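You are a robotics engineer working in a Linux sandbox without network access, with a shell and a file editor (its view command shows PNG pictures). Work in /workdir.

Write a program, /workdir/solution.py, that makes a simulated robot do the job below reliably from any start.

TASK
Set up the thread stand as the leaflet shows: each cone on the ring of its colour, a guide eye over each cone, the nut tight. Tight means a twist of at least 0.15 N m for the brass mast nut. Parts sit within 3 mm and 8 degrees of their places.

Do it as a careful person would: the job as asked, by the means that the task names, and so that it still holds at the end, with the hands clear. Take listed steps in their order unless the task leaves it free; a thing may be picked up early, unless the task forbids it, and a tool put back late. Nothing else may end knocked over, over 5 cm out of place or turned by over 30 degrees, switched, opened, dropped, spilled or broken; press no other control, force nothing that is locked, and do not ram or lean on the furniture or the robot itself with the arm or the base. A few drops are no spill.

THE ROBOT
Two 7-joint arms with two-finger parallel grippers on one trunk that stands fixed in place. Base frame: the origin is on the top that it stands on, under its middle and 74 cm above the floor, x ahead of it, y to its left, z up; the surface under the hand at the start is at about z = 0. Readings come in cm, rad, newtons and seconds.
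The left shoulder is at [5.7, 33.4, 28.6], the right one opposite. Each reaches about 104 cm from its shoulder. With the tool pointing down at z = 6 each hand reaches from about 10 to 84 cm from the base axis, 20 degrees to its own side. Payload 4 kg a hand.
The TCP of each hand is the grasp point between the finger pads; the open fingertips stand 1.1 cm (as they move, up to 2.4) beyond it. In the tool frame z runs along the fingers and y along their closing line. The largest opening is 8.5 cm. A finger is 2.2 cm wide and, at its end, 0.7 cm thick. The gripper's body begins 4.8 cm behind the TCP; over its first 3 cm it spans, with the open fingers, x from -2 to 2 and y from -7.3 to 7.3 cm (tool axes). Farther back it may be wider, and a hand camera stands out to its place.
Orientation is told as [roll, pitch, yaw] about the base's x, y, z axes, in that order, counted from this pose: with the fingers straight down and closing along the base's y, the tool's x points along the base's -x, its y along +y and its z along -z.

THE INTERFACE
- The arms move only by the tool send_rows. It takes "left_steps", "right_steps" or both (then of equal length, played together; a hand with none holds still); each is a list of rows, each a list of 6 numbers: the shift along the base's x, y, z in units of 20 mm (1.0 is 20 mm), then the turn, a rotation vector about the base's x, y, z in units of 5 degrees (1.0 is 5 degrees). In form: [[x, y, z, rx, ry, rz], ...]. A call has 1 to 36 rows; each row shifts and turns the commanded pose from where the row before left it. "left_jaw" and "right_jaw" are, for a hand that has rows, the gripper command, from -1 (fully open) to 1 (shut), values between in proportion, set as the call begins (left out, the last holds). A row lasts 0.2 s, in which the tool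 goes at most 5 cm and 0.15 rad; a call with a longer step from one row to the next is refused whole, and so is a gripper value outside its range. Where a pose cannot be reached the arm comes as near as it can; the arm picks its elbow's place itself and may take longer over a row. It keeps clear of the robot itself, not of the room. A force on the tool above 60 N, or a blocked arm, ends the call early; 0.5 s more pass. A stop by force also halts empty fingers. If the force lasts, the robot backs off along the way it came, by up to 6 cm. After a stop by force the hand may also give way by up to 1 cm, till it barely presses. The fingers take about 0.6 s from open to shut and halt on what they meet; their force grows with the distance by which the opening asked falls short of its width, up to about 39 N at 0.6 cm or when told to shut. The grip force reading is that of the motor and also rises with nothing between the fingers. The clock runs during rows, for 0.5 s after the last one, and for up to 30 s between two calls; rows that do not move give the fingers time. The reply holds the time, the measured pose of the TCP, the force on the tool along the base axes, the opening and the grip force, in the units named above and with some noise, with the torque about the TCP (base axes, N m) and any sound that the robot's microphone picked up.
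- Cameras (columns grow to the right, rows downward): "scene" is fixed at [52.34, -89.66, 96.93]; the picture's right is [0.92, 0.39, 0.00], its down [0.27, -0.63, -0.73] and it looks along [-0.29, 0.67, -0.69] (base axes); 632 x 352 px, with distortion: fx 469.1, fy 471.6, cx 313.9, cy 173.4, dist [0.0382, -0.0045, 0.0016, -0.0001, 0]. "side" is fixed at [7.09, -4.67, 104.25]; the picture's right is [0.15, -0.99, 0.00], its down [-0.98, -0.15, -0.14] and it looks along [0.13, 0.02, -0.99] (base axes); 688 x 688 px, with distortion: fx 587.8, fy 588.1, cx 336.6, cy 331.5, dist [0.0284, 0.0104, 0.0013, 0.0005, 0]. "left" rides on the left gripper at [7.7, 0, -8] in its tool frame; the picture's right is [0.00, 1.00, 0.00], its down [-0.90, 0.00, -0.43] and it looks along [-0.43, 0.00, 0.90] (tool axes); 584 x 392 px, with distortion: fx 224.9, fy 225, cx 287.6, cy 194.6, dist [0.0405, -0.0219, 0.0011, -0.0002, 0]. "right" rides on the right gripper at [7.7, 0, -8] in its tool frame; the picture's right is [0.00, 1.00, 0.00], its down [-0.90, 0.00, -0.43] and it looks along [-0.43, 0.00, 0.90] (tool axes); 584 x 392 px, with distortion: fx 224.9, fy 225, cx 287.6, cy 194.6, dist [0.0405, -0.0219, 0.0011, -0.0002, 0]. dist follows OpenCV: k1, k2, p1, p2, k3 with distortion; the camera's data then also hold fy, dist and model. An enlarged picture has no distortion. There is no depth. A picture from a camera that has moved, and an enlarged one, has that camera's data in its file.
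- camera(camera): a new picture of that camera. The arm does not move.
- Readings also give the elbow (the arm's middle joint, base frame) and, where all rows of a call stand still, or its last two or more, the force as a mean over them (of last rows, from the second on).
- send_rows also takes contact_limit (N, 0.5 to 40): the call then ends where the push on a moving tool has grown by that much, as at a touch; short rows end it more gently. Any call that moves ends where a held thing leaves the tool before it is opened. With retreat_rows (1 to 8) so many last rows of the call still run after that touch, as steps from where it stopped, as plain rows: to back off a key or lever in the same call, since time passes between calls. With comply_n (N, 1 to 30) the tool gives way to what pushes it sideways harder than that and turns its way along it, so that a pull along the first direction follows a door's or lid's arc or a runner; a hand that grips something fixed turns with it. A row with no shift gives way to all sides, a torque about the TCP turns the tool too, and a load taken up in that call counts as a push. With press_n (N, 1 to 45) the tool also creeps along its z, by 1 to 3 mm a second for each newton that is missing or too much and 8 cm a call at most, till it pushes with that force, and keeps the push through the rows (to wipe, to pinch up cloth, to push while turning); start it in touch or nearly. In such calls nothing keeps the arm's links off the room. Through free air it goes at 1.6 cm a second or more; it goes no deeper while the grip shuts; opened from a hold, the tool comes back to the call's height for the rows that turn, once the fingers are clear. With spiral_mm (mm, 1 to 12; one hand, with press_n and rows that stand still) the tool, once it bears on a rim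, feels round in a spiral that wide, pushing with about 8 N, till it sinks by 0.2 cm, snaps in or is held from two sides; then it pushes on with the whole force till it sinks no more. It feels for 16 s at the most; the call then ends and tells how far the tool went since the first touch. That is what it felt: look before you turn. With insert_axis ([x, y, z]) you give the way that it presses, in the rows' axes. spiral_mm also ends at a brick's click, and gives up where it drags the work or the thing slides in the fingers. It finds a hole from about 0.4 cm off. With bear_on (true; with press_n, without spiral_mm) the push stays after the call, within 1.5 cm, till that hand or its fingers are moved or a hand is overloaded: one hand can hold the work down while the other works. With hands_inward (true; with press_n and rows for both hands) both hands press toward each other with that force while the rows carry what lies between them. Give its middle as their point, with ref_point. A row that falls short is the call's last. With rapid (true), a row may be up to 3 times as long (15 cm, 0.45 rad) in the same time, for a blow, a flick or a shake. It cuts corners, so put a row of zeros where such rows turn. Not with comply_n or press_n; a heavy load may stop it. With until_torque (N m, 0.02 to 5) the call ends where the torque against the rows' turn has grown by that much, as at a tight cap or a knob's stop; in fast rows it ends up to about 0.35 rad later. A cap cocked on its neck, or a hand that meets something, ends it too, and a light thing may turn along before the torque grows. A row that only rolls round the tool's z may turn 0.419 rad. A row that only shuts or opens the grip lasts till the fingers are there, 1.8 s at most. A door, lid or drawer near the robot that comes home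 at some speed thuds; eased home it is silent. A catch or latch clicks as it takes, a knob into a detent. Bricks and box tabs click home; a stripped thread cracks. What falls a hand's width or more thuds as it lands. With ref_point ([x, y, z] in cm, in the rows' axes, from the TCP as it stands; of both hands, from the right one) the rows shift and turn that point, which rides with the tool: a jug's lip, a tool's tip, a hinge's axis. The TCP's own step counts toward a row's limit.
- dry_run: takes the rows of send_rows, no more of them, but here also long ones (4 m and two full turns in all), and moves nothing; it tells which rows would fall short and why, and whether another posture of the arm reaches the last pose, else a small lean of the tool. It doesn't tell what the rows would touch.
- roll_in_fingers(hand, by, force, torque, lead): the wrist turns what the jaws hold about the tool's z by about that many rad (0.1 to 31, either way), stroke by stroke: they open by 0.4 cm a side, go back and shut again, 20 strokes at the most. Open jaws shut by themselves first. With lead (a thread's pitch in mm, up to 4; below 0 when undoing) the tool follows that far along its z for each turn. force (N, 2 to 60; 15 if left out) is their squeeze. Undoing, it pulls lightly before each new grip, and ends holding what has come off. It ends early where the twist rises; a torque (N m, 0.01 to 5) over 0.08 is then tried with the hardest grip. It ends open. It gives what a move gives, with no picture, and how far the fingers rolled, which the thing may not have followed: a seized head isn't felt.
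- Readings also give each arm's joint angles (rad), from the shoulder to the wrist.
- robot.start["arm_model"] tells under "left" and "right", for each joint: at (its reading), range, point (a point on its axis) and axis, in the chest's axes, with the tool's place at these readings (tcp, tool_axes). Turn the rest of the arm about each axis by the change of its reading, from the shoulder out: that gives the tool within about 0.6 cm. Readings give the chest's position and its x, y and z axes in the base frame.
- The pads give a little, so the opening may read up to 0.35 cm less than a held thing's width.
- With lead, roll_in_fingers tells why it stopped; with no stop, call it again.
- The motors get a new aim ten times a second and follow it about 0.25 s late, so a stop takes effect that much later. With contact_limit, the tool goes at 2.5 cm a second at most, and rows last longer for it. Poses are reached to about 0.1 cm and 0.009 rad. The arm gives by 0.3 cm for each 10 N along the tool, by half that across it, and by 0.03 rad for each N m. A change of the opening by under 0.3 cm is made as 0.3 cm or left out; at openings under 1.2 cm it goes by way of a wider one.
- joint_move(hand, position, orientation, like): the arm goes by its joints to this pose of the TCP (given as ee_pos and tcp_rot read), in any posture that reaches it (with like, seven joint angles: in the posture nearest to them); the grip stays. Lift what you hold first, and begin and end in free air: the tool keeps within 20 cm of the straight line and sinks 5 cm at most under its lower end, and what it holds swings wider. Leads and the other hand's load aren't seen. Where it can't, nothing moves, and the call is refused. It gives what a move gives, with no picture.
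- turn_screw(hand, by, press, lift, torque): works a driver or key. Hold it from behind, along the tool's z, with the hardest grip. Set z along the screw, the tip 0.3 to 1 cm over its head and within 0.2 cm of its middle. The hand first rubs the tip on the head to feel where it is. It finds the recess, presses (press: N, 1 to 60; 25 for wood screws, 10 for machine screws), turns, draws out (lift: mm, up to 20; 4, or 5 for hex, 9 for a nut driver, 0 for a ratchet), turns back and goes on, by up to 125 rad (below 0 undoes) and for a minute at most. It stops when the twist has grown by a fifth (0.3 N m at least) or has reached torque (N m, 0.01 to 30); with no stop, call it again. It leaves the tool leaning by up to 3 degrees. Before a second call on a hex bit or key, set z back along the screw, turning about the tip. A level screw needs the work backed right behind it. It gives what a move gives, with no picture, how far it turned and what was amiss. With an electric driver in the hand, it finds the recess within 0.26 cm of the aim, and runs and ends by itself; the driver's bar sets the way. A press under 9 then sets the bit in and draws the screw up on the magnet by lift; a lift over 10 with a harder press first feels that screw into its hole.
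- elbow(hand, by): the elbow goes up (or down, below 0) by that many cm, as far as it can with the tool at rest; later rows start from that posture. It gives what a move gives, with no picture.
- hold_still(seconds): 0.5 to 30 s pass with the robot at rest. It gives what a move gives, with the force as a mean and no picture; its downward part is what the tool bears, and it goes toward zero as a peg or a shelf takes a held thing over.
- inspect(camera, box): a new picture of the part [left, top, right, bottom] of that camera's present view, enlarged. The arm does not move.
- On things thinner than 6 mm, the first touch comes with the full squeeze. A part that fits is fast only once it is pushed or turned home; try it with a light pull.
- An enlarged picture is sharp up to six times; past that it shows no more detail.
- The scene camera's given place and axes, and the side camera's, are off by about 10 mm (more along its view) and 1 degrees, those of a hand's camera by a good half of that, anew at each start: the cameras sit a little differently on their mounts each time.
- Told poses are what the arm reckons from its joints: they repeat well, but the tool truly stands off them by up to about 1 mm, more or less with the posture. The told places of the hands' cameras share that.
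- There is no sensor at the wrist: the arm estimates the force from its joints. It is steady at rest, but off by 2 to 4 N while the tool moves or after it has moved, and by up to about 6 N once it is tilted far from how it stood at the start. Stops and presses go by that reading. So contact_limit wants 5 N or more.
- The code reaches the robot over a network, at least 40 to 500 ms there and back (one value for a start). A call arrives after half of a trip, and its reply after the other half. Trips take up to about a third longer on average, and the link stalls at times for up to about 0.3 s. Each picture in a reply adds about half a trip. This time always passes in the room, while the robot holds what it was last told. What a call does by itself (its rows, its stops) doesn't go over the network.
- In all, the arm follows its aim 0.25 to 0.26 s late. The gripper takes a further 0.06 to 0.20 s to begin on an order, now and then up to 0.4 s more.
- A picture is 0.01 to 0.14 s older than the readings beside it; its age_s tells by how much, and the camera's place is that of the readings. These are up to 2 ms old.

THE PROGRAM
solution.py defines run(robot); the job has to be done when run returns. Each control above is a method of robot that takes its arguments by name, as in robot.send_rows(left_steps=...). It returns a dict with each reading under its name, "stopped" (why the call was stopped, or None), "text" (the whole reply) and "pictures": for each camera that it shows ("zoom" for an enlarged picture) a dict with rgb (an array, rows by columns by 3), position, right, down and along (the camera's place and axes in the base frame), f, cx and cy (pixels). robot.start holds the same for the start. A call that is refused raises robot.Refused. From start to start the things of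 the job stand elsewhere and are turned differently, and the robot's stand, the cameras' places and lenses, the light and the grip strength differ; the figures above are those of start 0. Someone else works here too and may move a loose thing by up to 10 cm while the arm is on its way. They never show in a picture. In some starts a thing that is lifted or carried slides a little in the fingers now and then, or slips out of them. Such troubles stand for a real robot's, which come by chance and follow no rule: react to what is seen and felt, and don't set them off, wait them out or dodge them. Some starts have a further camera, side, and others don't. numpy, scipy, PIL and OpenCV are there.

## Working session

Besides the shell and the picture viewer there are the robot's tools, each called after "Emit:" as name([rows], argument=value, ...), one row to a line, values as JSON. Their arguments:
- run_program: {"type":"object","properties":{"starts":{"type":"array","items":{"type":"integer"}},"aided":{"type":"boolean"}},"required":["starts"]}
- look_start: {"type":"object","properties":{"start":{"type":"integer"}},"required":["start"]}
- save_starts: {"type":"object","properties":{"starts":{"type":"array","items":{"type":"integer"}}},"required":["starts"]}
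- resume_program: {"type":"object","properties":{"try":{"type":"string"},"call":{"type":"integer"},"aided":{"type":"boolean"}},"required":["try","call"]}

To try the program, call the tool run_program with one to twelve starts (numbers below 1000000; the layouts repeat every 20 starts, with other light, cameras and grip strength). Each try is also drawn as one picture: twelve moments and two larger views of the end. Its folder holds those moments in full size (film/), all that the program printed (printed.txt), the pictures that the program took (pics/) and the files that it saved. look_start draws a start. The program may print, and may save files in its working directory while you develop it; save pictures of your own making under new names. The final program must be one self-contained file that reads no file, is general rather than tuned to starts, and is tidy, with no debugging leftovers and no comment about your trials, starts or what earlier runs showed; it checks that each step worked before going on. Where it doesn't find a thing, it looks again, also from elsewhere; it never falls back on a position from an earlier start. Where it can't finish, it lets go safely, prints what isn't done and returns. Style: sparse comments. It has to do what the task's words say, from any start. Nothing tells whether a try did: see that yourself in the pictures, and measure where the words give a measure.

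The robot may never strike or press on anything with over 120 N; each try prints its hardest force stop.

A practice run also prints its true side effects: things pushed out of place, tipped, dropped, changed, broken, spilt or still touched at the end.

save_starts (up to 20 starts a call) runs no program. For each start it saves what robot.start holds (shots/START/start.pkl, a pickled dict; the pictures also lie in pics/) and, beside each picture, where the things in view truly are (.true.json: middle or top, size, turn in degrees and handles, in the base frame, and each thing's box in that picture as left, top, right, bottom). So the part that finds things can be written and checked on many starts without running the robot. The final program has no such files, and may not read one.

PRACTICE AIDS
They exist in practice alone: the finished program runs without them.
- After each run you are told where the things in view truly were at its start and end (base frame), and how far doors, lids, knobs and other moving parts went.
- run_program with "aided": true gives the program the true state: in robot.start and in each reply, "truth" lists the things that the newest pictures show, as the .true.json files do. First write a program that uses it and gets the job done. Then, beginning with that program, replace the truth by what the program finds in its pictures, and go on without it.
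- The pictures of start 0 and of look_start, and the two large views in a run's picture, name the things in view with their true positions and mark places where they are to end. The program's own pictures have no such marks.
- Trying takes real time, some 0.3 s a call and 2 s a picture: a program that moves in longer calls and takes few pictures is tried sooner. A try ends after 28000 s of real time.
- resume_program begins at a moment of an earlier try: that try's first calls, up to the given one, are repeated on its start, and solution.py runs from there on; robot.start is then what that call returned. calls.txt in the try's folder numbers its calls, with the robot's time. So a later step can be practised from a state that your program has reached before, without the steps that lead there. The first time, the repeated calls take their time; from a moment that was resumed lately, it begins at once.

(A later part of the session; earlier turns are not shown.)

```bash
cd /workdir/dev; cat src/g_scene.py src/h_job.py
```

```text
# Knowing where things are

SAFE_HEIGHT = 13.5
AHEAD = np.array([24.0, 0, 0])
YAWS = np.arange(48) * 2 * np.pi / 48
NEAREST_FIRST = np.array(sorted(wrap(YAWS[::4]), key=abs))
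TILES = [[x, y, x + 219, y + 147] for x, y in product((0, 182, 365), (0, 105))]
LOOKOUTS = [[(31, 18, 42, 0, 0), (25, 19, 36, 0, 0.28)],
            [(36, 52, 42, 0.8, 0), (44, 6, 42, 0, 0.2), (8, 14, 36, -1.5, 0.2), (16, 62, 42, 1.5, 0.1), (52, 34, 42, 0, 0.3)]]
CALIBRATION_VIEWS = [(0.7, (1, 9, 33)), (2.1, (-13, -9, 36)), (3.5, (-12, 9, 32)), (4.9, (1, -9, 34))]
LEAST_MATCH = {"base": 0.55, "block": 0.55, "cone": 0.5, "mast": 0.6}


class Scene:
    """What is known of the table, and the ways to look at it."""

    def __init__(self, robot):
        self.rig = Rig(robot)
        self.arms = [Arm(self.rig, name) for name in HANDS]
        self.base, self.base_in_doubt = Thing("base", AHEAD), True
        self.things, self.riders, self.leaflets = [self.base], [], []
        self.arm, self.resting = None, set()
        self.scanned = []

    def obstacles(self, arm=None, without=(), above=0.0):
        posts = [post for thing in self.things if thing not in without for post in thing.posts() if post[4] > above]
        balls = [ball for other in self.arms if arm and other is not arm for ball in other.balls()]
        return Obstacles(ROBOT_POSTS + posts, balls, self.leaflets)

    def cover(self, arm, thing):
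        """What may hide the thing from the arm's camera."""
        around = self.obstacles(without=[thing], above=thing.place[2] + 0.1)
        balls = hand_balls(arm.opening)
        return Obstacles(around.posts, np.c_[arm.place + balls[:, :3] @ arm.axes.T, balls[:, 3]], [])

    def go_to_any(self, arm, poses, margin=2.0):
        """Take the first of the poses that is clear and in reach."""
        poses, obstacles = np.array(poses, float), self.obstacles(arm)
        fit = arm.can_take(poses) & (obstacles.clearance(poses, 8.5) > margin)
        return any(arm.travel(pose, obstacles, floor=SAFE_HEIGHT + 2.5) for pose in poses[fit][:5])

    def rest(self, arm):
        """Park the arm high up, away from the work and from the wall."""
        if arm in self.resting:
            return
        twist = np.clip(arm.to_polar(arm.pose)[3], 1.0, 4.5)
        polar = np.array(list(product((30, 22), arm.side * np.radians([-25, -10, 10, 35, 55, 80, 110]), (42, 54), (twist, 1.5, 3, 4.5), [0])))
        poses = arm.from_polar(polar)
        away = np.linalg.norm(poses[:, :3] - self.base.place, axis=1)
        costs = np.abs(polar[:, 3] - twist) + 2 * np.abs(polar[:, 1] - arm.side) + 0.2 * polar[:, 2] - 0.05 * polar[:, 0]
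        costs -= 0.5 * np.minimum(away, 55) + 2 * np.minimum(self.obstacles(arm).clearance(poses, 8.5), 8)
        poses, bearings = poses[np.argsort(costs)], polar[np.argsort(costs), 1]
        if not any(self.go_to_any(arm, poses[bearings == bearing], 3.0) for bearing in dict.fromkeys(bearings)):
            raise Trouble(f"the {arm.name} arm has no way out")
        self.resting.add(arm)

    def use(self, arm):
        self.rest(next(other for other in self.arms if other is not arm))
        self.resting.discard(arm)
        self.arm = arm
        if not (arm.calibrated or self.base_in_doubt) and apart(arm.shoulder, self.base.place) < 68:
            arm.calibrated = self.calibrate(arm, self.base, 5.0)
            if not arm.calibrated:
                self.base_in_doubt = True
                raise Trouble("the base was not seen well enough to set the camera by")

    def calibrate(self, arm, thing, span):
        """Fit the camera's true place on the hand to pictures of a thing from four sides; tells whether they agree."""
        views, edges, outline = [], [], OUTLINES[thing.kind]
        turning = 0.1 * (KINDS[thing.kind].period > 0)
        bearing = np.arctan2(*(thing.place - arm.shoulder)[1::-1])
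        for twist, offset in sorted(CALIBRATION_VIEWS, reverse=bool(arm.to_polar(arm.pose)[3] > 2.8)):
            yaws = bearing + arm.side * (twist + np.array([0, 0.3, -0.3]))
            poses = [arm.camera_pose(thing.place + turn_matrix(yaw * UP) @ (offset * np.array([1, mirror, 1])) + rise * UP, yaw)
                     for rise in (0, 7) for mirror in (1, -1) for yaw in yaws]
            if self.go_to_any(arm, poses):
                frame, cover = Frame(thing.place, thing.axes), self.cover(arm, thing)
                view = arm.look_at(frame.points(outline[:, :3]), span)
                frame = fit_outline([view], outline, frame, [span, span, 0.6 * (span < 3), 0, 0, turning * span / 2],
                                    [1, 1, 1.5, 0.02, 0.02, turning], cover)
                dbg("  calibration view", thing.kind, "match %.2f" % frame.match, TRUE(thing, frame))
                if frame.match > LEAST_MATCH.get(thing.kind, 0.62):
                    views.append(view)
                    edges.append(find_edges(view, visible_rows(view, outline, frame, cover), frame, 3))
                    self.note(thing, frame)
                    span = 2.0
        if len(views) < 2:
            return False
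        frame, mount, spread = fit_mount(views, edges, Frame(thing.place, thing.axes), turning)
        dbg("  mount", arm.name, mount[:3], mount[3:] * 1000, len(views), "spread %.2f" % spread, TRUE(thing, frame))
        if spread < 0.6:
            self.note(thing, frame)
            arm.mount = mount
        return spread < 0.6

    def fit(self, arm, thing, span, rise=0.0, just_seen=False):
        """Where the thing stands, within `span` cm of where it is thought to, or None."""
        frame, outline = Frame(thing.place, thing.axes), OUTLINES[thing.kind]
        period = KINDS[thing.kind].period
        view = arm.look_at(frame.points(outline[:, :3]), span + 0.5)
        turn = min(period / 2, {"base": 0.25 * span, "guide": 0.3}.get(thing.kind, period))
        depth, rise = (0.3 * (rise > 0.25), rise) if arm.calibrated else (1.2, 1.5)
        frame = fit_outline([view], outline, frame, [span, span, depth, 0, 0, turn],
                            [1, 1, rise, 0, 0, 0.1 * (period > 0)], self.cover(arm, thing))
        dbg("  fit", thing.kind, thing.colour, frame.place, "yaw %.3f match %.2f" % (frame.yaw, frame.match), TRUE(thing, frame))
        if thing.kind == "cone" and cone_colour(view, frame.place + KINDS["cone"].height * UP)[0] != thing.colour:
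            return None
        confirmed = just_seen and apart(frame.place, thing.place) < 0.15
        return frame if frame.match > (0.45 if confirmed else LEAST_MATCH.get(thing.kind, 0.62)) else None

    def note(self, thing, frame):
        if thing is self.base:
            self.move_base(frame.place, frame.yaw)
        else:
            thing.place, thing.yaw = np.r_[frame.place[:2], thing.place[2]], frame.yaw

    def measure(self, arm, thing, span, rise=0.0, just_seen=False):
        frame = self.fit(arm, thing, span, rise, just_seen)
        if frame:
            self.note(thing, frame)
        return frame is not None

    def is_new(self, found, camera):
        room = Obstacles(ROBOT_POSTS, [], self.leaflets)
        if room.gap(np.linspace(found.place + KINDS[found.kind].height * UP, camera, 30)).min() < -1.2:
            return False
        return all(apart(found.place, thing.place) > 0.8 * max(KINDS[thing.kind].radius, KINDS[found.kind].radius) + 1
                   for thing in self.things)

    def scan(self, arm, kinds):
        """Add the things of these kinds that the arm's camera shows from where it is."""
        views = [arm.picture(box) for box in TILES]
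        self.scanned += [view.on_level(view.size * CORNERS, KINDS["cone"].height)[:, :2].astype(np.float32) for view in views]
        found = [thing for view in views for kind in kinds for thing in FINDERS[kind](view)]
        refuted = []
        for thing in sorted(found, key=lambda thing: (-KINDS[thing.kind].height, -thing.score)):
            doubts = sum(other.kind == thing.kind and apart(other.place, thing.place) < 1 for other in refuted)
            if not doubts and self.is_new(thing, views[0].place):
                (self.things if self.measure(arm, thing, 0.8) else refuted).append(thing)

    def is_scanned(self, points):
        return all(any(cv2.pointPolygonTest(area, (x, y), False) >= 0 for area in self.scanned) for x, y, _ in points)

    def look_round(self, place):
        """Bring a camera over the surroundings of a place; gives its arm, or None."""
        for arm in sorted(self.arms, key=lambda arm: apart(arm.shoulder, place) + 25 * (arm in self.resting)):
            self.use(arm)
            poses = [arm.camera_pose(place * [1, 1, 0] + height * UP - back * heading(yaw), yaw, lean)
                     for height, back, lean in ((36, 7, 0), (44, 8, 0), (36, 16, -0.2), (36, -3, 0.3)) for yaw in arm.pose[3] + NEAREST_FIRST]
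            if self.go_to_any(arm, poses, 3.0):
                return arm

    def lookouts(self, near):
        """Bring the cameras to one lookout after another; yields the arm that is there."""
        for lookouts, arm in product(LOOKOUTS, sorted(self.arms, key=lambda arm: apart(arm.shoulder, near))):
            for x, y, z, yaw, lean in lookouts:
                self.use(arm)
                poses = [(x - back, arm.side * y, z, arm.side * (yaw + turn), lean) for back in (0, 6) for turn in (0, 0.6, 1.2)]
                dbg("lookout", arm.name, x, y)
                if self.go_to_any(arm, poses, 4.0):
                    yield arm

    def move_base(self, place, yaw):
        """Note a new pose of the base, for it and for what is fitted on it."""
        old_place, turn = self.base.place, wrap(yaw - self.base.yaw, THIRD)
        for thing in (self.base, *self.riders):
            thing.place = place * [1, 1, 0] + turn_matrix(turn * UP) @ (thing.place - old_place)
            thing.yaw += turn

    def spot_base(self, arm):
        """Whether the arm's camera shows the base, where it was or anywhere else."""
        known = Thing("base", self.base.place, self.base.yaw)
        for guess in (*sorted(find_bases(arm.picture()), key=lambda base: -base.score), known):
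            self.move_base(guess.place, guess.yaw)
            if self.measure(arm, self.base, 1.5):
                return True
        return False

    def find_base(self):
        doubted, self.base_in_doubt = self.base.place, True
        arm = self.look_round(doubted)
        if not (arm and self.spot_base(arm) or any(self.spot_base(arm) for arm in self.lookouts(doubted))):
            raise Trouble("the base was not found")
        self.base_in_doubt = False

    def all_of(self, kind):
        return [thing for thing in self.things if thing.kind == kind]

    def find_leaflets(self, near):
        views = [View(self.rig.call("camera", camera=name)["pictures"][name]) for name in self.rig.robot.start["pictures"]]
        leaflet, score = find_leaflet(views, near)
        dbg("leaflet", np.array(leaflet), "%.2f" % score, TRUE_LEAFLET(leaflet))
        if score > 0.8:
            self.leaflets = [leaflet] + [other for other in self.leaflets if apart(other, leaflet) > LEAFLET_WIDTH / 2]


# Handling parts

LEANS = np.radians([0, 8, 15, 22, 29, 36, 44, -8, -15, -22, -30])
SPARE_OPENING = 1.6
TOUCH = 7.0
CARRY_HEIGHT = 4.5

# Search spans and freedoms for a held part that sits as it was taken, or that has slid.
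AS_TAKEN = {"": ([0.3, 0.2, 0, 0, 0, 0], [0.3, 0.3, 0.15, 0.01, 0.03, 0]),
            "washer": ([0.3, 0.2, 0, 0, 0, 0, 0.08], [0.3, 0.3, 0.008, 0.004, 0.004, 0, 0.1]),
            "guide": ([0.3, 0.2, 0, 0, 0, 0.3], [0.3, 0.3, 0.15, 0.01, 0.03, 0.05]),
            "mast": ([0.1, 0.1, 0, 0, 0.012, 0], [0.04, 0.1, 0.02, 0.01, 0.02, 0])}
SLID = ([0.5, 0, 0.6, 0, 0.25, 0], [0, 0, 0.15, 0, 0.03, 0])


def grip_poses(kind, place, yaws, lean):
    """Poses in which the fingertips hold an upright part; a leaning hand takes it nearer to their lower corner."""
    part = KINDS[kind]
    offset = (0.8 if part.height < 1 else 0.6) * np.clip(lean / 0.25, -1, 1)
    poses = np.zeros((len(yaws), 5))
    poses[:, 3], poses[:, 4] = yaws, lean
    tips = place + (part.tips + (1.1 - abs(offset)) * abs(np.sin(lean))) * UP
    poses[:, :3] = tips - tool_axes(poses) @ [-offset, 0, finger_reach(part.width)]
    return poses


def lift_from(kind, place):
    """How far the hand goes up from a grip at this place for the fingers to clear the part, and the part all else."""
    return max(SAFE_HEIGHT - place[2], KINDS[kind].height - KINDS[kind].tips + 2.5, 5.0)


def load_balls(kind, below):
    """Balls about the TCP that fill a part whose foot hangs `below` under it."""
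    ring = circle([0, 0, 0.5 - below], KINDS[kind].radius, 10)
    core = np.linspace([0, 0, 1.2 - below], [0, 0, 0], 6)
    return np.vstack([np.c_[ring, np.full(10, 0.5)], np.c_[core, np.full(6, 1.2)]])


def best_apart(costs, most):
    """Indices of the lowest finite costs, no two of them close together round the circle."""
    picks = []
    for k in np.argsort(costs):
        if np.isfinite(costs[k]) and len(picks) < most and all(abs(wrap(k - other, len(costs))) > 3 for other in picks):
            picks.append(k)
    return picks


class Handler(Scene):
    """Picks up, carries and puts down upright parts."""

    def __init__(self, robot):
        super().__init__(robot)
        self.held = self.hold = self.lean = self.origin = None
        self.way_out = 0.0
        self.vacated, self.last_seen = [], []
        self.setbacks = Counter()

    def stance_costs(self, arm, thing, lean, without=()):
        """For each of YAWS past the thing's own, the cost of holding it where it stands."""
        poses = grip_poses(thing.kind, thing.place, thing.yaw + YAWS, lean)
        lift = lift_from(thing.kind, thing.place)
        column = np.concatenate([raised(poses, rise) for rise in (0, 1.5, 3.5, lift / 2, lift)])
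        obstacles = self.obstacles(without=[thing, *without], above=thing.place[2] + 0.1)
        gap = obstacles.clearance(column, KINDS[thing.kind].width + SPARE_OPENING).reshape(5, -1).min(0)
        reach = arm.reach_margin(column).reshape(5, -1).min(0)
        parked = Obstacles([], [ball for other in self.resting - {arm} for ball in other.balls()], [])
        twist = arm.to_polar(poses)[:, 3]
        costs = 4 * np.maximum(1.5 - gap, 0) + 0.3 * np.maximum(4 - gap, 0) + np.maximum(3 - reach, 0)
        costs += 3 * ((twist - 2.85) / 2.7) ** 4 + 4 * self.setbacks[(arm, lean, *thing.place // 2)]
        costs += 0.6 * np.maximum(3 - parked.clearance(raised(poses, lift + 4), 8.5), 0)
        return np.where((gap > 0.1) & (reach > 0) & arm.can_take(poses), costs, np.inf)

    def note_setback(self, arm, lean, place):
        self.setbacks[(arm, lean, *place // 2)] += 1

    def transfers(self, thing, seat, leans=LEANS):
        """Ways (cost, arm, lean, yaw) to pick the thing up so that it can be put at the seat, the best first."""
        period = KINDS[thing.kind].period or YAWS[1]
        pairs = np.where(np.abs(wrap(YAWS[:, None] - YAWS, period)) < 0.01, 0, np.inf)
        if thing.kind == "mast":
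            pairs[np.abs(wrap(YAWS, SIXTH)) > 0.01] = np.inf
        ways = []
        for arm, lean in product(self.arms, leans):
            picks = self.stance_costs(arm, thing, lean)
            if np.isfinite(picks).any():
                twists = [arm.to_polar(grip_poses(end.kind, end.place, end.yaw + YAWS, lean))[:, 3] for end in (thing, seat)]
                costs = pairs + self.stance_costs(arm, seat, lean, [thing]) + 0.3 * np.abs(twists[0][:, None] - twists[1])
                costs = costs.min(1) + picks + max(9 * lean, -14 * lean) + 1.5 * (arm in self.resting)
                costs += 0.2 * np.abs(twists[0] - arm.to_polar(arm.pose)[3])
                ways += [(costs[k], arm, lean, thing.yaw + YAWS[k]) for k in best_apart(costs, 3)]
        return sorted(ways, key=lambda way: way[0])

    def free_spots(self, thing):
        """Places with room for the thing, where parts have stood or round the base; near and roomy ones first."""
        spots = np.vstack([*self.vacated, *(circle(self.base.place, radius, 24) for radius in (15, 19, 23))])
        gaps = self.obstacles(without=[thing]).gap(spots + 0.3 * UP) - KINDS[thing.kind].radius
        costs = 0.1 * np.linalg.norm(spots[:, :2] - thing.place[:2], axis=1) - np.minimum(gaps, 4)
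        costs[:len(self.vacated)] -= 2
        return [Thing(thing.kind, spots[k], thing.yaw, thing.colour) for k in np.argsort(costs) if gaps[k] > 1.0]

    def relays(self, thing, seat, leans):
        """Ways (cost, transfers, spot) to move the thing to a spot from which it can go to the seat, the best first."""
        relays = []
        for spot in self.free_spots(thing)[:30]:
            second = self.transfers(spot, seat, leans)
            first = second and self.transfers(thing, spot)
            if first:
                relays.append((first[0][0] + second[0][0] + 3, first, spot))
        return sorted(relays, key=lambda relay: relay[0])

    def look_down_on(self, arm, thing, load=(), yaws=YAWS, lean=0.0, turn=0.0):
        """Bring the camera straight over a thing, with the hand turned by about `turn`."""
        camera = thing.place * [1, 1, 0] + max(thing.place[2] + KINDS[thing.kind].height + 16.5, SAFE_HEIGHT + 11) * UP
        poses = np.array([arm.camera_pose(camera, yaw, lean) for yaw in yaws])
        obstacles = self.obstacles(arm, [self.held])
        turning = np.abs(arm.to_polar(poses)[:, 3] - arm.to_polar(arm.pose)[3] - turn)
        costs = np.where(arm.can_take(poses) & (obstacles.clearance(poses, arm.opening, load) > 1.5), turning, np.inf)
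        return any(arm.travel(poses[k], obstacles, load, floor=poses[k, 2]) for k in best_apart(costs, 3))

    def seen_from_above(self, arm, thing, test):
        """Whether the test passes in one of three views down on the thing."""
        return any(self.look_down_on(arm, thing, turn=turn) and test(arm, thing) for turn in (0, 1.5, -3))

    def forget(self, thing):
        self.things = [other for other in self.things if other is not thing and (thing.kind, other.kind) != ("mast", "block")]
        self.last_seen.append(thing.place)

    def lose(self, thing, how="is not where it was"):
        self.forget(thing)
        raise Trouble(f"the {thing.kind} {how}")

    def hover_over(self, thing, ways):
        """Bring a hand over the thing in the first of the ways that its arm can go; gives that way."""
        lift = lift_from(thing.kind, thing.place)
        for cost, arm, lean, yaw in ways[:8]:
            self.use(arm)
            if not arm.mount.any() and thing.kind != "mast":
                self.calibrate(arm, thing, 1.5)
            grip = grip_poses(thing.kind, thing.place, [yaw], lean)[0]
            dbg("pick", thing.kind, thing.place, arm.name, np.degrees([lean, yaw]), "cost %.1f" % cost)
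            if arm.travel(raised(grip, lift), self.obstacles(arm), floor=SAFE_HEIGHT + 2.5,
                          then=raised(grip, np.linspace(lift, 0, 4)[:, None]), opening=KINDS[thing.kind].width + SPARE_OPENING):
                self.way_out = grip[2] + lift
                return arm, lean, yaw
            self.note_setback(arm, lean, thing.place)
        raise Trouble(f"no arm gets to the {thing.kind}")

    def pick(self, thing, ways):
        """Take the thing and lift it; gives the arm that holds it."""
        kind, planned = KINDS[thing.kind], thing.place
        arm, lean, yaw = self.hover_over(thing, ways)
        lift = lift_from(thing.kind, thing.place)
        if thing.kind == "mast" and not self.fit(arm, thing, 0.3):
            self.lose(thing)
        for rise, span in ((min(lift, kind.height - kind.tips + 1.5), 1.5), (0, 0.5)):
            if thing.kind != "mast" and not self.measure(arm, thing, span, just_seen=not rise):
                self.note_setback(arm, lean, thing.place)
                self.lose(thing)
            if apart(thing.place, planned) > 1.0:
                raise Trouble(f"the {thing.kind} has been moved")
            grip = grip_poses(thing.kind, thing.place, [yaw], lean)[0]
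            if rise:
                arm.slide(raised(grip, lift))
            if not arm.slide(raised(grip, rise), contact_limit=TOUCH):
                self.note_setback(arm, lean, thing.place)
                raise Trouble(f"the hand met something on its way to the {thing.kind}")
        arm.set_jaws(kind.width - kind.squeeze)
        if arm.emptied:
            arm.set_jaws(kind.width - kind.squeeze)
        dbg("  gripped", arm.opening, arm.read("grasp_force"))
        if not kind.narrowest < arm.opening < kind.width + 0.5:
            arm.set_jaws(kind.width + SPARE_OPENING)
            self.note_setback(arm, lean, thing.place)
            raise Trouble(f"the fingers got no hold of the {thing.kind}")
        self.held, self.lean, self.origin = thing, lean, replace(thing)
        self.hold = Frame((thing.place - arm.place) @ arm.axes,
                          arm.axes.T @ turn_matrix((thing.yaw if kind.period == THIRD else yaw) * UP))
        if thing.kind == "washer":
            self.hold.axes[:, 1] *= 1 - kind.squeeze / kind.width
        self.vacated += [thing.place] * int(thing.place[2] == 0)
        arm.shift_to(grip[2] + CARRY_HEIGHT, 0.9)
        if thing.kind == "washer":
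            self.check_hold(arm, look=True)
        else:
            self.confirm_hold(arm)
        return arm

    def cover(self, arm, thing):
        if self.held:
            self.held.place = self.held_frame(arm).place
        return super().cover(arm, thing)

    def held_frame(self, arm):
        return Frame(arm.place + arm.axes @ self.hold.place, arm.axes @ self.hold.axes)

    def check_hold(self, arm, look=False):
        self.held.place = self.held_frame(arm).place
        doubtful, arm.emptied = look or arm.emptied, False
        if arm.opening < KINDS[self.held.kind].narrowest or doubtful and not self.measure_hold(arm):
            thing, self.held = self.held, None
            DROP(self, arm, thing)
            arm.set_jaws(KINDS[thing.kind].width + SPARE_OPENING)
            self.note_setback(arm, self.lean, thing.place * [1, 1, 0])
            self.lose(thing, "slipped out of the fingers")

    def confirm_hold(self, arm):
        self.check_hold(arm)
        if not self.measure_hold(arm):
            raise Trouble(f"the {self.held.kind} does not sit right in the fingers")

    def measure_hold(self, arm):
        """See how the part sits in the fingers now; a poor picture leaves what a clear one has shown."""
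        thing, guess = self.held, self.held_frame(arm)
        kind, outline = KINDS[thing.kind], OUTLINES["held mast" if thing.kind == "mast" else thing.kind]
        if thing.kind == "mast":
            views = [arm.look_at(guess.points(np.array([[0, 0, z]])), margin) for z, margin in ((1.0, 2.5), (MAST_LENGTH - 1, 2.0))]
        else:
            views = [arm.look_at(guess.points(outline[:, :3]), 0.8)]
        best, (span, freedom) = Frame(guess.place, guess.axes), AS_TAKEN.get(thing.kind, AS_TAKEN[""])
        for more_span, more_freedom in ((0, 0), np.pad(SLID, ((0, 0), (0, len(span) - 6)))):
            frame = fit_outline(views, outline, guess, np.add(span, more_span), np.add(freedom, more_freedom),
                                self.cover(arm, thing), kind.tips + 0.4)
            dbg("  hold", thing.kind, (frame.place - guess.place) @ guess.axes, turn_between(guess.axes / np.linalg.norm(guess.axes, axis=0), frame.axes / np.linalg.norm(frame.axes, axis=0)) @ guess.axes * 1000, "sq %.2f" % (np.linalg.norm(frame.axes[:, 1]) * kind.width), "match %.2f" % frame.match, TRUE(thing, frame))
            between_fingers = (guess.place - frame.place) @ guess.axes[:, 2] < kind.height - kind.tips - 0.1
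            if between_fingers and frame.match > best.match + 0.08:
                best = frame
            if best.match > 0.88:
                break
        if best.match > max(LEAST_MATCH.get(thing.kind, 0.62), self.hold.match - 0.25):
            self.hold = Frame((best.place - arm.place) @ arm.axes, arm.axes.T @ best.axes, best.match)
        # The bright mast hardly shows against a pale ground; the opening tells that it is there.
        return thing.kind == "mast" or self.hold.match > 0 and best.match > 0.5

    def pose_for(self, arm, seat, yaw=None):
        """The hand's pose that stands the held part upright at the seat, turned as near to `yaw` as it may be."""
        pose = np.r_[0, 0, 0, arm.pose[3] if yaw is None else yaw, 0]
        pose[4] = np.arctan2(self.hold.axes[0, 2], -self.hold.axes[2, 2])
        period = KINDS[seat.kind].period
        if period:
            pose[3] += wrap(seat.yaw - Frame(pose[:3], tool_axes(pose) @ self.hold.axes).yaw, period)
        pose[:3] = seat.place - tool_axes(pose) @ self.hold.place
        return pose

    def let_down(self, arm, route, obstacles, load, lowest):
        """The route lowered wherever the table is known to be free, so that a part that slips has not far to fall."""
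        path = np.vstack([arm.pose, route])
        heights = path[:, 2].copy()
        free = np.array([0 < k < len(route) and self.is_scanned(circle(pose[:3], 7, 8)) for k, pose in enumerate(path)])
        for z in np.arange(lowest, heights.max())[::-1]:
            trial = at_height(path, np.minimum(path[:, 2], z))
            free &= (obstacles.clearance(trial, arm.opening, load) > 2.5) & (arm.reach_margin(trial) > 1)
            heights[free] = trial[free, 2]
        rows_apart = np.abs(np.arange(len(path)) - np.arange(len(path))[:, None])
        path = at_height(path, np.minimum(path[:, 2], (heights - 3 * np.maximum(rows_apart - 1, 0)).max(1)))
        moving = np.abs(wrap(np.diff(path, axis=0))).max(1) > 0.002
        dbg("    let down", path[1:][moving, 2] - lowest + CARRY_HEIGHT)
        return path[1:][moving] if moving.any() else route

    def carry(self, arm, seat, above=CARRY_HEIGHT):
        """Bring the held part over the seat."""
        thing, lift = self.held, lift_from(seat.kind, seat.place)
        costs = self.stance_costs(arm, seat, self.lean, [thing])
        poses = np.array([self.pose_for(arm, seat, seat.yaw + yaw) for yaw in YAWS])
        costs = costs[np.round((poses[:, 3] - seat.yaw) / YAWS[1]).astype(int) % len(YAWS)]
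        costs += 0.3 * np.abs(arm.to_polar(poses)[:, 3] - arm.to_polar(arm.pose)[3]) + np.abs(poses[:, 3] - seat.yaw - YAWS)
        below = poses[0, 2] - seat.place[2]
        obstacles, load = self.obstacles(arm, [thing]), load_balls(seat.kind, below)
        for k in best_apart(costs, 4):
            arrived = arm.travel(raised(poses[k], above), obstacles, load, floor=SAFE_HEIGHT + below,
                                 then=raised(poses[k], np.linspace(0, lift, 4)[:, None]),
                                 reshape=lambda route: self.let_down(arm, route, obstacles, load, CARRY_HEIGHT + below))
            self.check_hold(arm)
            if arrived:
                self.way_out = poses[k, 2] + lift
                return True
        self.note_setback(arm, self.lean, seat.place)
        return False

    def let_go(self, arm):
        """Open the fingers where the part stands and go straight up."""
        thing, self.held = self.held, None
        arm.set_jaws(KINDS[thing.kind].width + 1.2)
        self.back_out()

    def back_out(self):
        if self.way_out > self.arm.pose[2]:
            self.arm.shift_to(self.way_out)
        self.way_out = 0.0

    def put_aside(self, arm, spots):
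        """Stand the held part on the table at the first of the spots that the arm gets to."""
        thing = self.held
        spot = next((spot for spot in spots[:30] if self.carry(arm, spot)), None)
        if not spot:
            raise Trouble(f"there is no place to put the {thing.kind} down")
        seen = self.measure_hold(arm)
        pose = self.pose_for(arm, spot)
        arm.slide(np.r_[pose[:2], arm.pose[2], pose[3:]])
        if arm.slide(raised(pose, 1.5), contact_limit=TOUCH):
            arm.slide(raised(pose, -0.05), 0.3, contact_limit=TOUCH)
        self.check_hold(arm)
        self.let_go(arm)
        thing.place, thing.yaw = spot.place, spot.yaw
        if not seen:
            self.forget(thing)
```

```bash
cd /workdir/dev; cat src/i_job.py src/y_dbg.py; cat build.py; cat z_exp_drop.py; cat fallen_data.py
```

```text
# The job

ATTEMPTS = 8
NUT_TORQUE, NUT_LEAD = 0.22, 1.0
NUT_START = 2.3


@dataclass(eq=False)
class Step:
    """A part, the kind of thing that takes it, its seat in that thing's frame, and how far it slides on."""
    kind: str
    host: str
    seat: np.ndarray
    entry: float
    colour: str = ""
    part: Thing = None

    def __str__(self):
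        return f"{self.colour} {self.kind}".strip()


class Job(Handler):
    def __init__(self, robot):
        super().__init__(robot)
        self.steps = [Step("washer", "base", pin + DISC_TOP * UP, 4.0) for pin in PINS]
        self.steps += [Step("holder", "base", pin + 2.2 * UP, 3.2) for pin in PINS]
        self.steps += [Step("cone", "base", pin + 2.2 * UP, 3.4) for pin in PINS]
        self.steps += [Step("mast", "base", SOCKET_FLOOR * UP, SOCKET_TOP - SOCKET_FLOOR),
                       Step("guide", "mast", MAST_SHOULDER * UP, MAST_LENGTH - MAST_SHOULDER),
                       Step("nut", "guide", NUT_START * UP, MAST_LENGTH - MAST_SHOULDER - NUT_START)]
        self.tight = self.square = self.turned_back = False

    def fitted(self, kind):
        return self.base if kind == "base" else next(step.part for step in self.steps if step.kind == kind)

    def loose(self, kind, colour=""):
        return [thing for thing in self.all_of(kind) if thing not in self.riders and colour in ("", thing.colour)]

    def missing(self):
        wanted = [(step.kind, step.colour) for step in self.steps if not step.part]
        return {kind for kind, colour in wanted if len(self.loose(kind, colour)) < wanted.count((kind, colour))}

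    def seat_of(self, step):
        host = self.fitted(step.host)
        return Thing(step.kind, host.place + host.axes @ step.seat, host.yaw, step.colour)

    def tick_off(self, step, part):
        step.part = part
        self.riders.append(part)

    def undone(self):
        return ([f"fitting the {step}" for step in self.steps if not step.part] + ["tightening the nut"] * (not self.tight)
                + ["setting the guide's eyes over the cones"] * (not self.square))

    def scan_for_missing(self, arm):
        """Scan from where the arm is; tells whether all parts are known now."""
        self.scan(arm, sorted("block" if kind == "mast" else kind for kind in self.missing() | {"cone"}))
        if not self.all_of("mast"):
            self.things += [Thing("mast", block.place + MAST_FOOT_IN_BLOCK * UP) for block in self.all_of("block")[:1]]
        return not self.missing()

    def search(self):
        return any(self.scan_for_missing(arm) for arm in self.lookouts(self.base.place))

    def first_glance(self):
        bases = [base for picture in self.rig.robot.start["pictures"].values() for base in find_bases(View(picture))]
        if bases:
            best = max(bases, key=lambda base: base.score)
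            self.move_base(best.place, best.yaw)
            self.base_in_doubt = False
        self.find_leaflets(self.base.place)

    def get_ready(self):
        if self.base_in_doubt:
            self.find_base()
        arm = min(self.arms, key=lambda arm: apart(arm.shoulder, self.base.place))
        self.use(arm)
        view = arm.look_at(circle(self.base.place, DISC_RADIUS), 1.0)
        colours = [ring_colour(view, self.base.place + self.base.axes @ pin + DISC_TOP * UP) for pin in PINS]
        dbg("rings", colours)
        if sorted(colours) != sorted(RING_COLOURS):
            self.base_in_doubt = True
            raise Trouble("the rings' colours could not be told")
        for step, colour in zip((step for step in self.steps if step.kind == "cone"), colours):
            step.colour = colour
        self.search()
        self.find_leaflets(self.base.place)
        return True

    def check_seats(self, kind):
        """A part that has slipped out may have fallen on to a seat."""
        arm = self.look_round(self.base.place)
        for step in self.steps:
            if arm and step.kind == kind and not step.part and self.sits(arm, self.seat_of(step)):
                self.things.append(self.seat_of(step))
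                self.tick_off(step, self.things[-1])
                dbg("  found on its seat:", str(step))

    def take_stock(self, step):
        """Find again what has been moved or lost."""
        if self.base_in_doubt:
            self.find_base()
        while self.last_seen:
            arm = self.look_round(self.last_seen.pop())
            if arm:
                self.scan_for_missing(arm)
        if step.kind in self.missing():
            self.check_seats(step.kind)
        if step.kind in self.missing():
            self.search()
        if not (step.part or self.loose(step.kind, step.colour)):
            raise Trouble(f"no {step} was found")
        if step.kind == "mast" and not step.part:
            mast = self.loose("mast")[0]
            arms = sorted(self.arms, key=lambda arm: apart(arm.shoulder, mast.place) + 15 * (arm in self.resting))
            if not any(self.use(arm) or self.look_down_on(arm, mast) and self.measure(arm, mast, 1.2) for arm in arms):
                self.lose(mast)

    def sight_seat(self, arm, step):
        """The seat as the camera of the carrying hand sees it."""
        host = self.fitted(step.host)
        frame = self.fit(arm, host, 0.5, 0.2 * (step.host == "base")) or self.fit(arm, host, 2.5, 0.2)
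        if not frame:
            return None
        self.move_base(self.base.place + frame.place - host.place, frame.yaw if host is self.base else self.base.yaw)
        host.yaw = frame.yaw
        return Thing(step.kind, frame.points(step.seat[None])[0], frame.yaw, step.colour)

    def insert(self, arm, step):
        """Put the held part on its seat, over which it hangs; gives the seat."""
        if step.host != "base":
            self.look_down_on(arm, self.fitted("mast"), load_balls(step.kind, 4), arm.pose[3:4], arm.pose[4])
        seat = self.sight_seat(arm, step)
        if not seat:
            self.base_in_doubt = True
            raise Trouble(f"the {step.host} is not where it was")
        self.confirm_hold(arm)
        pose = self.pose_for(arm, seat)
        arm.slide(np.r_[pose[:2], arm.pose[2], pose[3:]])
        for attempt in range(3):
            if not arm.slide(raised(pose, step.entry + 1.0), **({} if attempt else {"contact_limit": TOUCH})):
                self.check_hold(arm)
                raise Trouble(f"the {step} met something on its way")
            if step.host == "base":
                seat = self.sight_seat(arm, step) or seat
            self.confirm_hold(arm)
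            pose = self.pose_for(arm, seat)
            arm.slide(raised(pose, step.entry + 0.4), 0.3)
            arm.slide(raised(pose, -0.3), 0.25, contact_limit=TOUCH)
            self.check_hold(arm)
            if attempt and self.held.place[2] > seat.place[2] + 0.25:
                arm.feel_down(3, 8)
                self.check_hold(arm)
            dbg("  inserted: short %.2f" % (self.held.place[2] - seat.place[2]), "F", arm.read("contact_force"))
            if self.held.place[2] < seat.place[2] + 0.25:
                return seat
            PEEK(self, arm, "stuck")
            arm.shift_to(pose[2] + step.entry + 1.0, 0.5)
        raise Trouble(f"the {step} does not go on")

    def sits(self, arm, thing):
        frame = self.fit(arm, thing, 0.5, 0.3)
        return bool(frame) and np.abs(frame.place - thing.place).max() < 0.3

    def is_seated(self, arm, thing):
        return self.sits(arm, thing) or self.seen_from_above(arm, thing, self.sits)

    def fit_part(self, step):
        STATE(self, step)
        self.take_stock(step)
        if step.part:
            return True
        seat, leans = self.seat_of(step), LEANS if step.host == "base" else LEANS[:1]
        options = [(thing, self.transfers(thing, seat, leans)) for thing in self.loose(step.kind, step.colour)]
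        thing, ways = min(options, key=lambda option: option[1][0][0] if option[1] else np.inf)
        if not ways or ways[0][0] > 12:
            relays = self.relays(thing, seat, leans)
            if relays and (not ways or relays[0][0] < ways[0][0]):
                self.put_aside(self.pick(thing, relays[0][1]), [spot for _, _, spot in relays])
                return False
        arm = self.pick(thing, ways)
        if not self.carry(arm, seat, max(CARRY_HEIGHT, step.entry + 1.5)):
            raise Trouble(f"the {arm.name} arm does not get the {step} to its seat")
        seat = self.insert(arm, step)
        thing.place, thing.yaw = seat.place, seat.yaw
        if step.kind == "nut":
            self.held = None
            self.screw_down(arm)
        else:
            self.let_go(arm)
            if not self.is_seated(arm, thing):
                self.lose(thing, "does not sit in its place")
        self.tick_off(step, thing)
        return True

    def reach_for(self, arm, thing):
        """Bring the open fingers round a part on top of the mast; gives the hand's pose there."""
        costs = self.stance_costs(arm, thing, 0, [self.fitted(kind) for kind in ("mast", "guide", "nut")])
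        costs += np.abs(wrap(thing.yaw + YAWS - arm.pose[3]))
        _, _, yaw = self.hover_over(thing, [(0, arm, 0, thing.yaw + YAWS[k]) for k in best_apart(costs, 3)])
        grip = grip_poses(thing.kind, thing.place, [yaw], 0)[0]
        if not arm.slide(grip, contact_limit=TOUCH):
            raise Trouble(f"the hand met something on its way to the {thing.kind}")
        return grip

    def screw_down(self, arm):
        """Run the nut down until it takes the torque, and go up; the fingers are round it."""
        STATE(self, "screw down")
        for _ in range(5):
            reply = self.rig.call("roll_in_fingers", hand=arm.name, by=31, force=20, torque=NUT_TORQUE, lead=NUT_LEAD)
            dbg("  roll", arm.place, arm.read("tcp_rot"), reply["text"][reply["text"].find("fingers rolled"):].replace("\n", "; "))
            arm.resync()
            PEEK(self, arm, "rolled")
            self.tight = "torque asked" in (reply["stopped"] or "")
            if self.tight:
                break
        self.back_out()

    def confirm_nut(self, step):
        """The nut has to have taken the torque and to sit on the guide; else it is turned on, or fitted anew."""
        STATE(self, "confirm nut")
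        if not step.part:
            self.fit_part(step)
            return False
        arm, nut = self.arm, step.part
        nut.place = self.fitted("guide").place + KINDS["guide"].height * UP
        self.tight = self.tight and self.is_seated(arm, nut)
        if self.tight:
            return True
        nut.place = nut.place + 0.35 * UP
        frame = self.look_down_on(arm, nut) and self.fit(arm, nut, 0.6, 0.4)
        if not frame:
            step.part = None
            self.riders.remove(nut)
            self.lose(nut, "is not on the mast")
        nut.place = frame.place
        self.reach_for(arm, nut)
        self.screw_down(arm)
        return False

    def square_up(self):
        """Tightening turns mast and guide to the end of their play: turn them back by the guide's hub."""
        STATE(self, "square up")
        arm, guide = self.arm, self.fitted("guide")
        if not self.seen_from_above(arm, guide, lambda arm, guide: self.measure(arm, guide, 0.6, 0.3)):
            raise Trouble("the guide was not seen on the mast")
        error = wrap(guide.yaw - self.base.yaw, THIRD)
        dbg("  guide is off by %.1f deg" % np.degrees(error))
        self.square = abs(error) < np.radians(5.0 if self.turned_back else 2.2)
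        if not self.square:
            self.turned_back = True
            grip = self.reach_for(arm, guide)
            arm.set_jaws(KINDS["guide"].width - 0.3)
            arm.follow(grip - np.linspace(0, 0.85 * error, 5)[1:, None] * np.eye(5)[3])
            arm.set_jaws(KINDS["guide"].width + SPARE_OPENING)
            self.back_out()
        return self.square

    def recover(self):
        """Get the hand up and empty."""
        if self.arm:
            self.back_out()
        if self.held:
            self.check_hold(self.arm)
            self.note_setback(self.arm, self.lean, self.origin.place)
            self.put_aside(self.arm, [self.origin, *self.free_spots(self.held)])

    def keep_at(self, action, *arguments):
        """Repeat an action until it tells that it is done."""
        for _ in range(ATTEMPTS):
            try:
                self.recover()
                if action(*arguments):
                    return
            except Trouble as trouble:
                dbg("TROUBLE", trouble)
                print(f"Trying again: {trouble}.")
        raise Trouble("too many attempts failed")

    def clear_hands(self):
        for arm in self.arms:
            self.rest(arm)
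        return True


def run(robot):
    job = Job(SPY(robot))
    try:
        RESTORE(job) or job.first_glance()
        RESTORED() or job.keep_at(job.get_ready)
        for step in job.steps:
            if not step.part:
                job.keep_at(job.fit_part, step)
        job.keep_at(job.confirm_nut, job.steps[-1])
        job.keep_at(job.square_up)
    except Trouble as trouble:
        print(f"Giving up: {trouble}.")
    try:
        job.keep_at(job.clear_hands)
    except Trouble:
        print("The hands could not be got clear.")
    print("Not done: " + ", ".join(job.undone()) + "." if job.undone() else "The thread stand is set up.")
    dbg("END", job.undone(), job.rig.readings["t"], FINAL(job))




import pickle, time, builtins, traceback
_LOG = open("dbg.txt", "w")
_ST = dict(truth=[], n=0, calls=0, t0=time.time())
def dbg(*a):
    builtins.print(*[np.array2string(np.asarray(x, float), precision=2, suppress_small=True, separator=",", max_line_width=999).replace(" ", "") if isinstance(x, np.ndarray) else x for x in a], file=_LOG, flush=True)
KEEP = False
def FEAT(*a): pass
def DRY(arm, reply):
    if "fall short" in reply["text"]: dbg("    dry", arm.name, reply["text"][reply["text"].find("("):][:120])
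def SPY(robot):
    class Rec:
        Refused = robot.Refused; start = robot.start
        def __getattr__(s, k):
            def f(**kw):
                _ST["calls"] += 1
                r = getattr(robot, k)(**kw)
                if r.get("truth") and r.get("pictures"): _ST["truth"] = r["truth"]; _watch(r)
                _ST["last"] = r
                return r
            return f
    _ST["truth"] = _ST["first"] = robot.start.get("truth") or []
    _ST["known"] = [(t["name"], t["centre"]) for t in _ST["first"]]
    return Rec()
def _watch(r):
    for t in r["truth"]:
        c = np.array(t["centre"])
        if any(t["name"].endswith(v) for v in _NAMES.values()) and not any(n == t["name"] and np.linalg.norm(c - p) < 0.5 for n, p in _ST["known"]):
            if c[2] - t["size"][2] / 2 < 1.0 or t["tilt"] > 8: dbg("TRUTH new place", t["name"], c, "tilt", t["tilt"], "yaw", t["yaw"], "c%d" % _ST["calls"])
            _ST["known"].append((t["name"], c))
def FINAL(job): return ""
_NAMES = {'washer': 'felt washer', 'holder': 'cone holder', 'cone': 'thread cone', 'guide': 'thread guide', 'nut': 'brass mast nut', 'block': 'mast block', 'base': 'stand base', 'mast': 'stand mast'}
def TRUE(thing, frame):
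    tag = "#%d c%d" % (_ST["n"], _ST["calls"])
    ts = [t for t in _ST["truth"] if t["name"].endswith(_NAMES[thing.kind])]
    if not ts: return tag
    mid = frame.points(np.array([[0, 0, {"base": 2.7}.get(thing.kind, KINDS[thing.kind].height / 2)]]))[0]
    t = min(ts, key=lambda t: np.linalg.norm(mid - t["centre"]))
    return tag + " true-err " + str(np.round(mid - t["centre"], 2).tolist()) + (" %.1f" % np.degrees(wrap(frame.yaw - np.radians(t["yaw"] + 90), KINDS[thing.kind].period)) if KINDS[thing.kind].period else "")
def TRUE_LEAFLET(l):
    ts = [t for t in _ST["first"] + _ST["truth"] if t["name"] == "leaflet"]
    if not ts: return ""
    t = min(ts, key=lambda t: apart(t["centre"], l)); yaw = np.radians(t["yaw"] + 90); c = np.array(t["centre"]) - 9.65 * heading(yaw)
    return "true-err " + str(np.round(np.array(l) - [c[0], c[1], yaw], 2).tolist())
def SHOW(views, visible, fitted, edges):
    _ST["n"] += 1
    pickle.dump(dict(views=[dict({k: x for k, x in vars(v).items() if k != "rgb"}, png=cv2.imencode(".png", v.rgb.round().astype(np.uint8))[1]) for v in views], place=fitted.place, axes=fitted.axes, rows=visible, match=fitted.match), open("fit%03d.pkl" % _ST["n"], "wb")) if KEEP else None
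    for i, (v, rows, (pts, px, n)) in enumerate(zip(views, visible, edges)):
        im = v.rgb.clip(0, 255).astype(np.uint8).copy()
        for u in v.project(fitted.points(rows[:, :3])): cv2.circle(im, tuple(np.round(u * 16).astype(int)), 18, (0, 120, 255), -1, cv2.LINE_AA, 4)
        uv = v.project(fitted.points(pts))
        for u, r in zip(uv, ((uv - px) * n).sum(1)): cv2.circle(im, tuple(np.round(u * 16).astype(int)), 20, (0, 255, 0) if abs(r) < 1.2 else (255, 0, 0), -1, cv2.LINE_AA, 4)
        cv2.imwrite("fit%03d%s.jpg" % (_ST["n"], "ab"[i]), im[:, :, ::-1])
def PEEK(job, arm, tag):
    _ST["n"] += 1
    v = arm.look_at(arm.place + 2 * arm.axes[:, 2], 5)
    cv2.imwrite("fit%03da.jpg" % _ST["n"], v.rgb.clip(0, 255).astype(np.uint8)[:, :, ::-1])
    dbg("  peek", tag, "#%d c%d" % (_ST["n"], _ST["calls"]), [(t["name"][-6:], t["centre"], t["yaw"]) for t in _ST["truth"] if apart(t["centre"], arm.place) < 3])
def DROP(job, arm, thing):
    dbg("DROP", thing.kind, arm.place, _ST["last"]["text"][-300:])
    for k in range(2):
        _ST["n"] += 1
        v = arm.picture() if k == 0 else View(job.rig.call("camera", camera="scene")["pictures"]["scene"])
        cv2.imwrite("fit%03da.jpg" % _ST["n"], v.rgb.clip(0, 255).astype(np.uint8)[:, :, ::-1]); dbg("  picture #%d" % _ST["n"])

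_SAVED = None
def _plain(t): return None if t is None else dict(vars(t))
def STATE(job, step):
    dbg("STEP", str(step), job.rig.readings["t"], "c%d" % _ST["calls"], "real %.0f" % (time.time() - _ST["t0"]))
    idx = lambda t: job.things.index(t) if t in job.things else None
    pickle.dump(dict(things=[_plain(t) for t in job.things], base=idx(job.base), parts=[(idx(s.part), s.colour) for s in job.steps], leaflets=job.leaflets, extra={k: getattr(job, k) for k in ("way_out", "scanned", "vacated", "last_seen", "tight", "base_in_doubt")}, arm=job.arm.name, calls=_ST["calls"],
                     arms=[(a.mount, a.calibrated, a.aim, a.aim_axes, a in job.resting, {k: v for k, v in a.lens.items() if k != "rgb"}) for a in job.arms]), open("state%d.pkl" % _ST["calls"], "wb"))
def RESTORED(): return bool(_SAVED)
def RESTORE(job):
    if not _SAVED: return False
    import base64
    d = pickle.loads(base64.b64decode(_SAVED))
    job.things = [Thing(**t) for t in d["things"]]; job.base = job.things[d["base"]]; job.leaflets = d["leaflets"]; _ST["calls"] = d["calls"]
    for s, (i, c) in zip(job.steps, d["parts"]): s.part, s.colour = None if i is None else job.things[i], c
    for a, (m, c, aim, ax, r, lens) in zip(job.arms, d["arms"]):
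        a.mount, a.calibrated, a.aim, a.aim_axes, a.lens = m, c, aim, ax, dict(lens, rgb=np.zeros((392, 584, 3)))
        if r: job.resting.add(a)
        if a.name == d["arm"]: job.arm = a
    vars(job).update(d["extra"]); job.riders = [s.part for s in job.steps if s.part]
    return True
import glob,os,re,sys
final='final' in sys.argv
fs=sorted(glob.glob('/workdir/dev/src/*.py'))
code=''.join(open(f).read() for f in fs if not (final and os.path.basename(f).startswith(('y_','z_'))))
if final:
    code=''.join(l for l in code.splitlines(True) if not re.match(r'\s*(dbg|FEAT|SHOW|PEEK|DROP|STATE|DRY)\(',l)).replace('SPY(robot)','robot').replace('RESTORE(job) or ','').replace('RESTORED() or ','')
if 'resume' in sys.argv:
    import base64
    f=glob.glob('/workdir/runs/%s/state%s.pkl'%tuple(sys.argv[2:4]))[0]
    code=code.replace('_SAVED = None','_SAVED = %r'%base64.b64encode(open(f,'rb').read())).replace('start["pictures"][name]\n        self.mount','start["pictures"].get(name)\n        self.mount')
compile(code,'solution.py','exec')
open('/workdir/solution.py','w').write(code); print(len(code.splitlines()),'lines')


def _pack(v): return dict({k: x for k, x in vars(v).items() if k != "rgb"}, png=cv2.imencode(".png", v.rgb.round().clip(0, 255).astype(np.uint8))[1])
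def _drop(job, rng, kind, where):
    things = job.loose(kind); things = [t for t in things if t.colour != "green"]
    thing = things[0]
    if where == "table":
        spots = job.free_spots(thing); gaps = job.obstacles(without=[thing]).gap(np.array([s.place for s in spots]) + 0.3 * UP)
        spots = [s for s, g in zip(spots, gaps) if g > 5] or spots
    else:
        r = rng.uniform(*{"base": (2, 7), "edge": (8, 10.5)}[where])
        spots = [Thing(kind, job.base.place + r * heading(a) + 5.5 * UP) for a in rng.uniform(0, 7, 6)]
    first = {"washer": 0, "holder": -0.38, "cone": 0}[kind] * (where == "table")
    for spot in spots[:8]:
        ways = job.transfers(thing, spot, LEANS[np.abs(LEANS - first) < 0.02]) or job.transfers(thing, spot)
        if ways: break
    arm = job.pick(thing, ways)
    job.carry(arm, spot, 7 if where == "table" else rng.uniform(1, 4))
    if where == "table":
        for lean in (1.0, 0.8, -0.8):
            goal = arm.pose; goal[4] = lean; goal[2] -= 3
            if not arm.falls_short(arm.line(goal)) and job.obstacles(arm, [thing]).clearance(arm.line(goal), 8.5).min() > 0.5:
                arm.slide(goal); break
    at = arm.place
    job.held = None; job.things.remove(thing)
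    goal = arm.pose; goal[:3] += 0.8 * heading(rng.uniform(0, 7))
    arm.follow([goal, goal, goal], 8.5); arm.resync(); arm.shift_to(25); job.way_out = 0
    job.rig.call("hold_still", seconds=3)
    return thing, at
def run(robot):
    job = Job(SPY(robot)); job.first_glance(); job.keep_at(job.get_ready); job.scanned = []
    rng = np.random.default_rng(int(abs(robot.start["left_ee_pos"][0]) * 100)); log = []
    job.keep_at(job.fit_part, job.steps[0])
    for kind, where in [("washer", "base"), ("washer", "edge"), ("holder", "base"), ("holder", "table"), ("holder", "table"), ("cone", "table"), ("cone", "base"), ("cone", "table")]:
        try:
            job.recover()
            before = [t["centre"] for t in _ST["first"] + _ST["truth"]] + [e["true"]["centre"] for e in log]
            thing, at = _drop(job, rng, kind, where)
            arm = job.look_round(at); full = arm.picture()
            new = [t for t in _ST["truth"] if t["name"].endswith(_NAMES[kind]) and t["name"].startswith(thing.colour) and all(np.linalg.norm(np.subtract(t["centre"], c)) > 0.3 for c in before)]
            dbg("dropped", kind, where, at, new)
            if not new: continue
            true = min(new, key=lambda t: apart(t["centre"], at)); c = np.array(true["centre"]); near = []
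            for side in (-1, 1):
                poses = [arm.camera_pose(c * [1, 1, 0] + 27 * UP + 7 * side * heading(0.7), yaw) for yaw in arm.pose[3] + NEAREST_FIRST]
                if job.go_to_any(arm, poses, 1.5):
                    near.append(_pack(arm.look_at(c, 8)))
            log.append(dict(kind=kind, colour=thing.colour, at=at, true=true, truth=_ST["truth"], full=_pack(full), near=near, things=[_plain(t) for t in job.things], leaflets=job.leaflets))
            job.things.append(Thing("block" if c[2] < 2.2 else "cone", c * [1, 1, 0], colour="green"))
            pickle.dump(log, open("fallen.pkl", "wb"))
        except Exception as e:
            dbg("EXC", traceback.format_exc()[-400:])
import json,glob,cv2,numpy as np,re,os
def pics(run,lo=0,hi=99999):
    for f in sorted(glob.glob('/workdir/runs/%s/pics/*.json'%run),key=lambda f:int(os.path.basename(f).split('_')[0])):
        n=int(os.path.basename(f).split('_')[0])
        if lo<=n<=hi and not f.endswith('true.json'): yield n,f
def load(f):
    d=json.load(open(f)); d['rgb']=cv2.imread(f[:-5]+'.png')[:,:,::-1]; return d
import pickle
def unpack(S,w):
    v=S['View'].__new__(S['View']); vars(v).update(w); v.rgb=cv2.imdecode(w['png'],1).astype(np.float32); return v
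def cases(S,pat='022_*'):
    out=[]
    for f in sorted(glob.glob('/workdir/runs/%s/fallen.pkl'%pat)):
        for e in pickle.load(open(f,'rb')):
            e['run']=f.split('/')[-2][9:]; e['full']=unpack(S,e['full']); e['near']=[unpack(S,w) for w in e['near']]; out.append(e)
    return out
```

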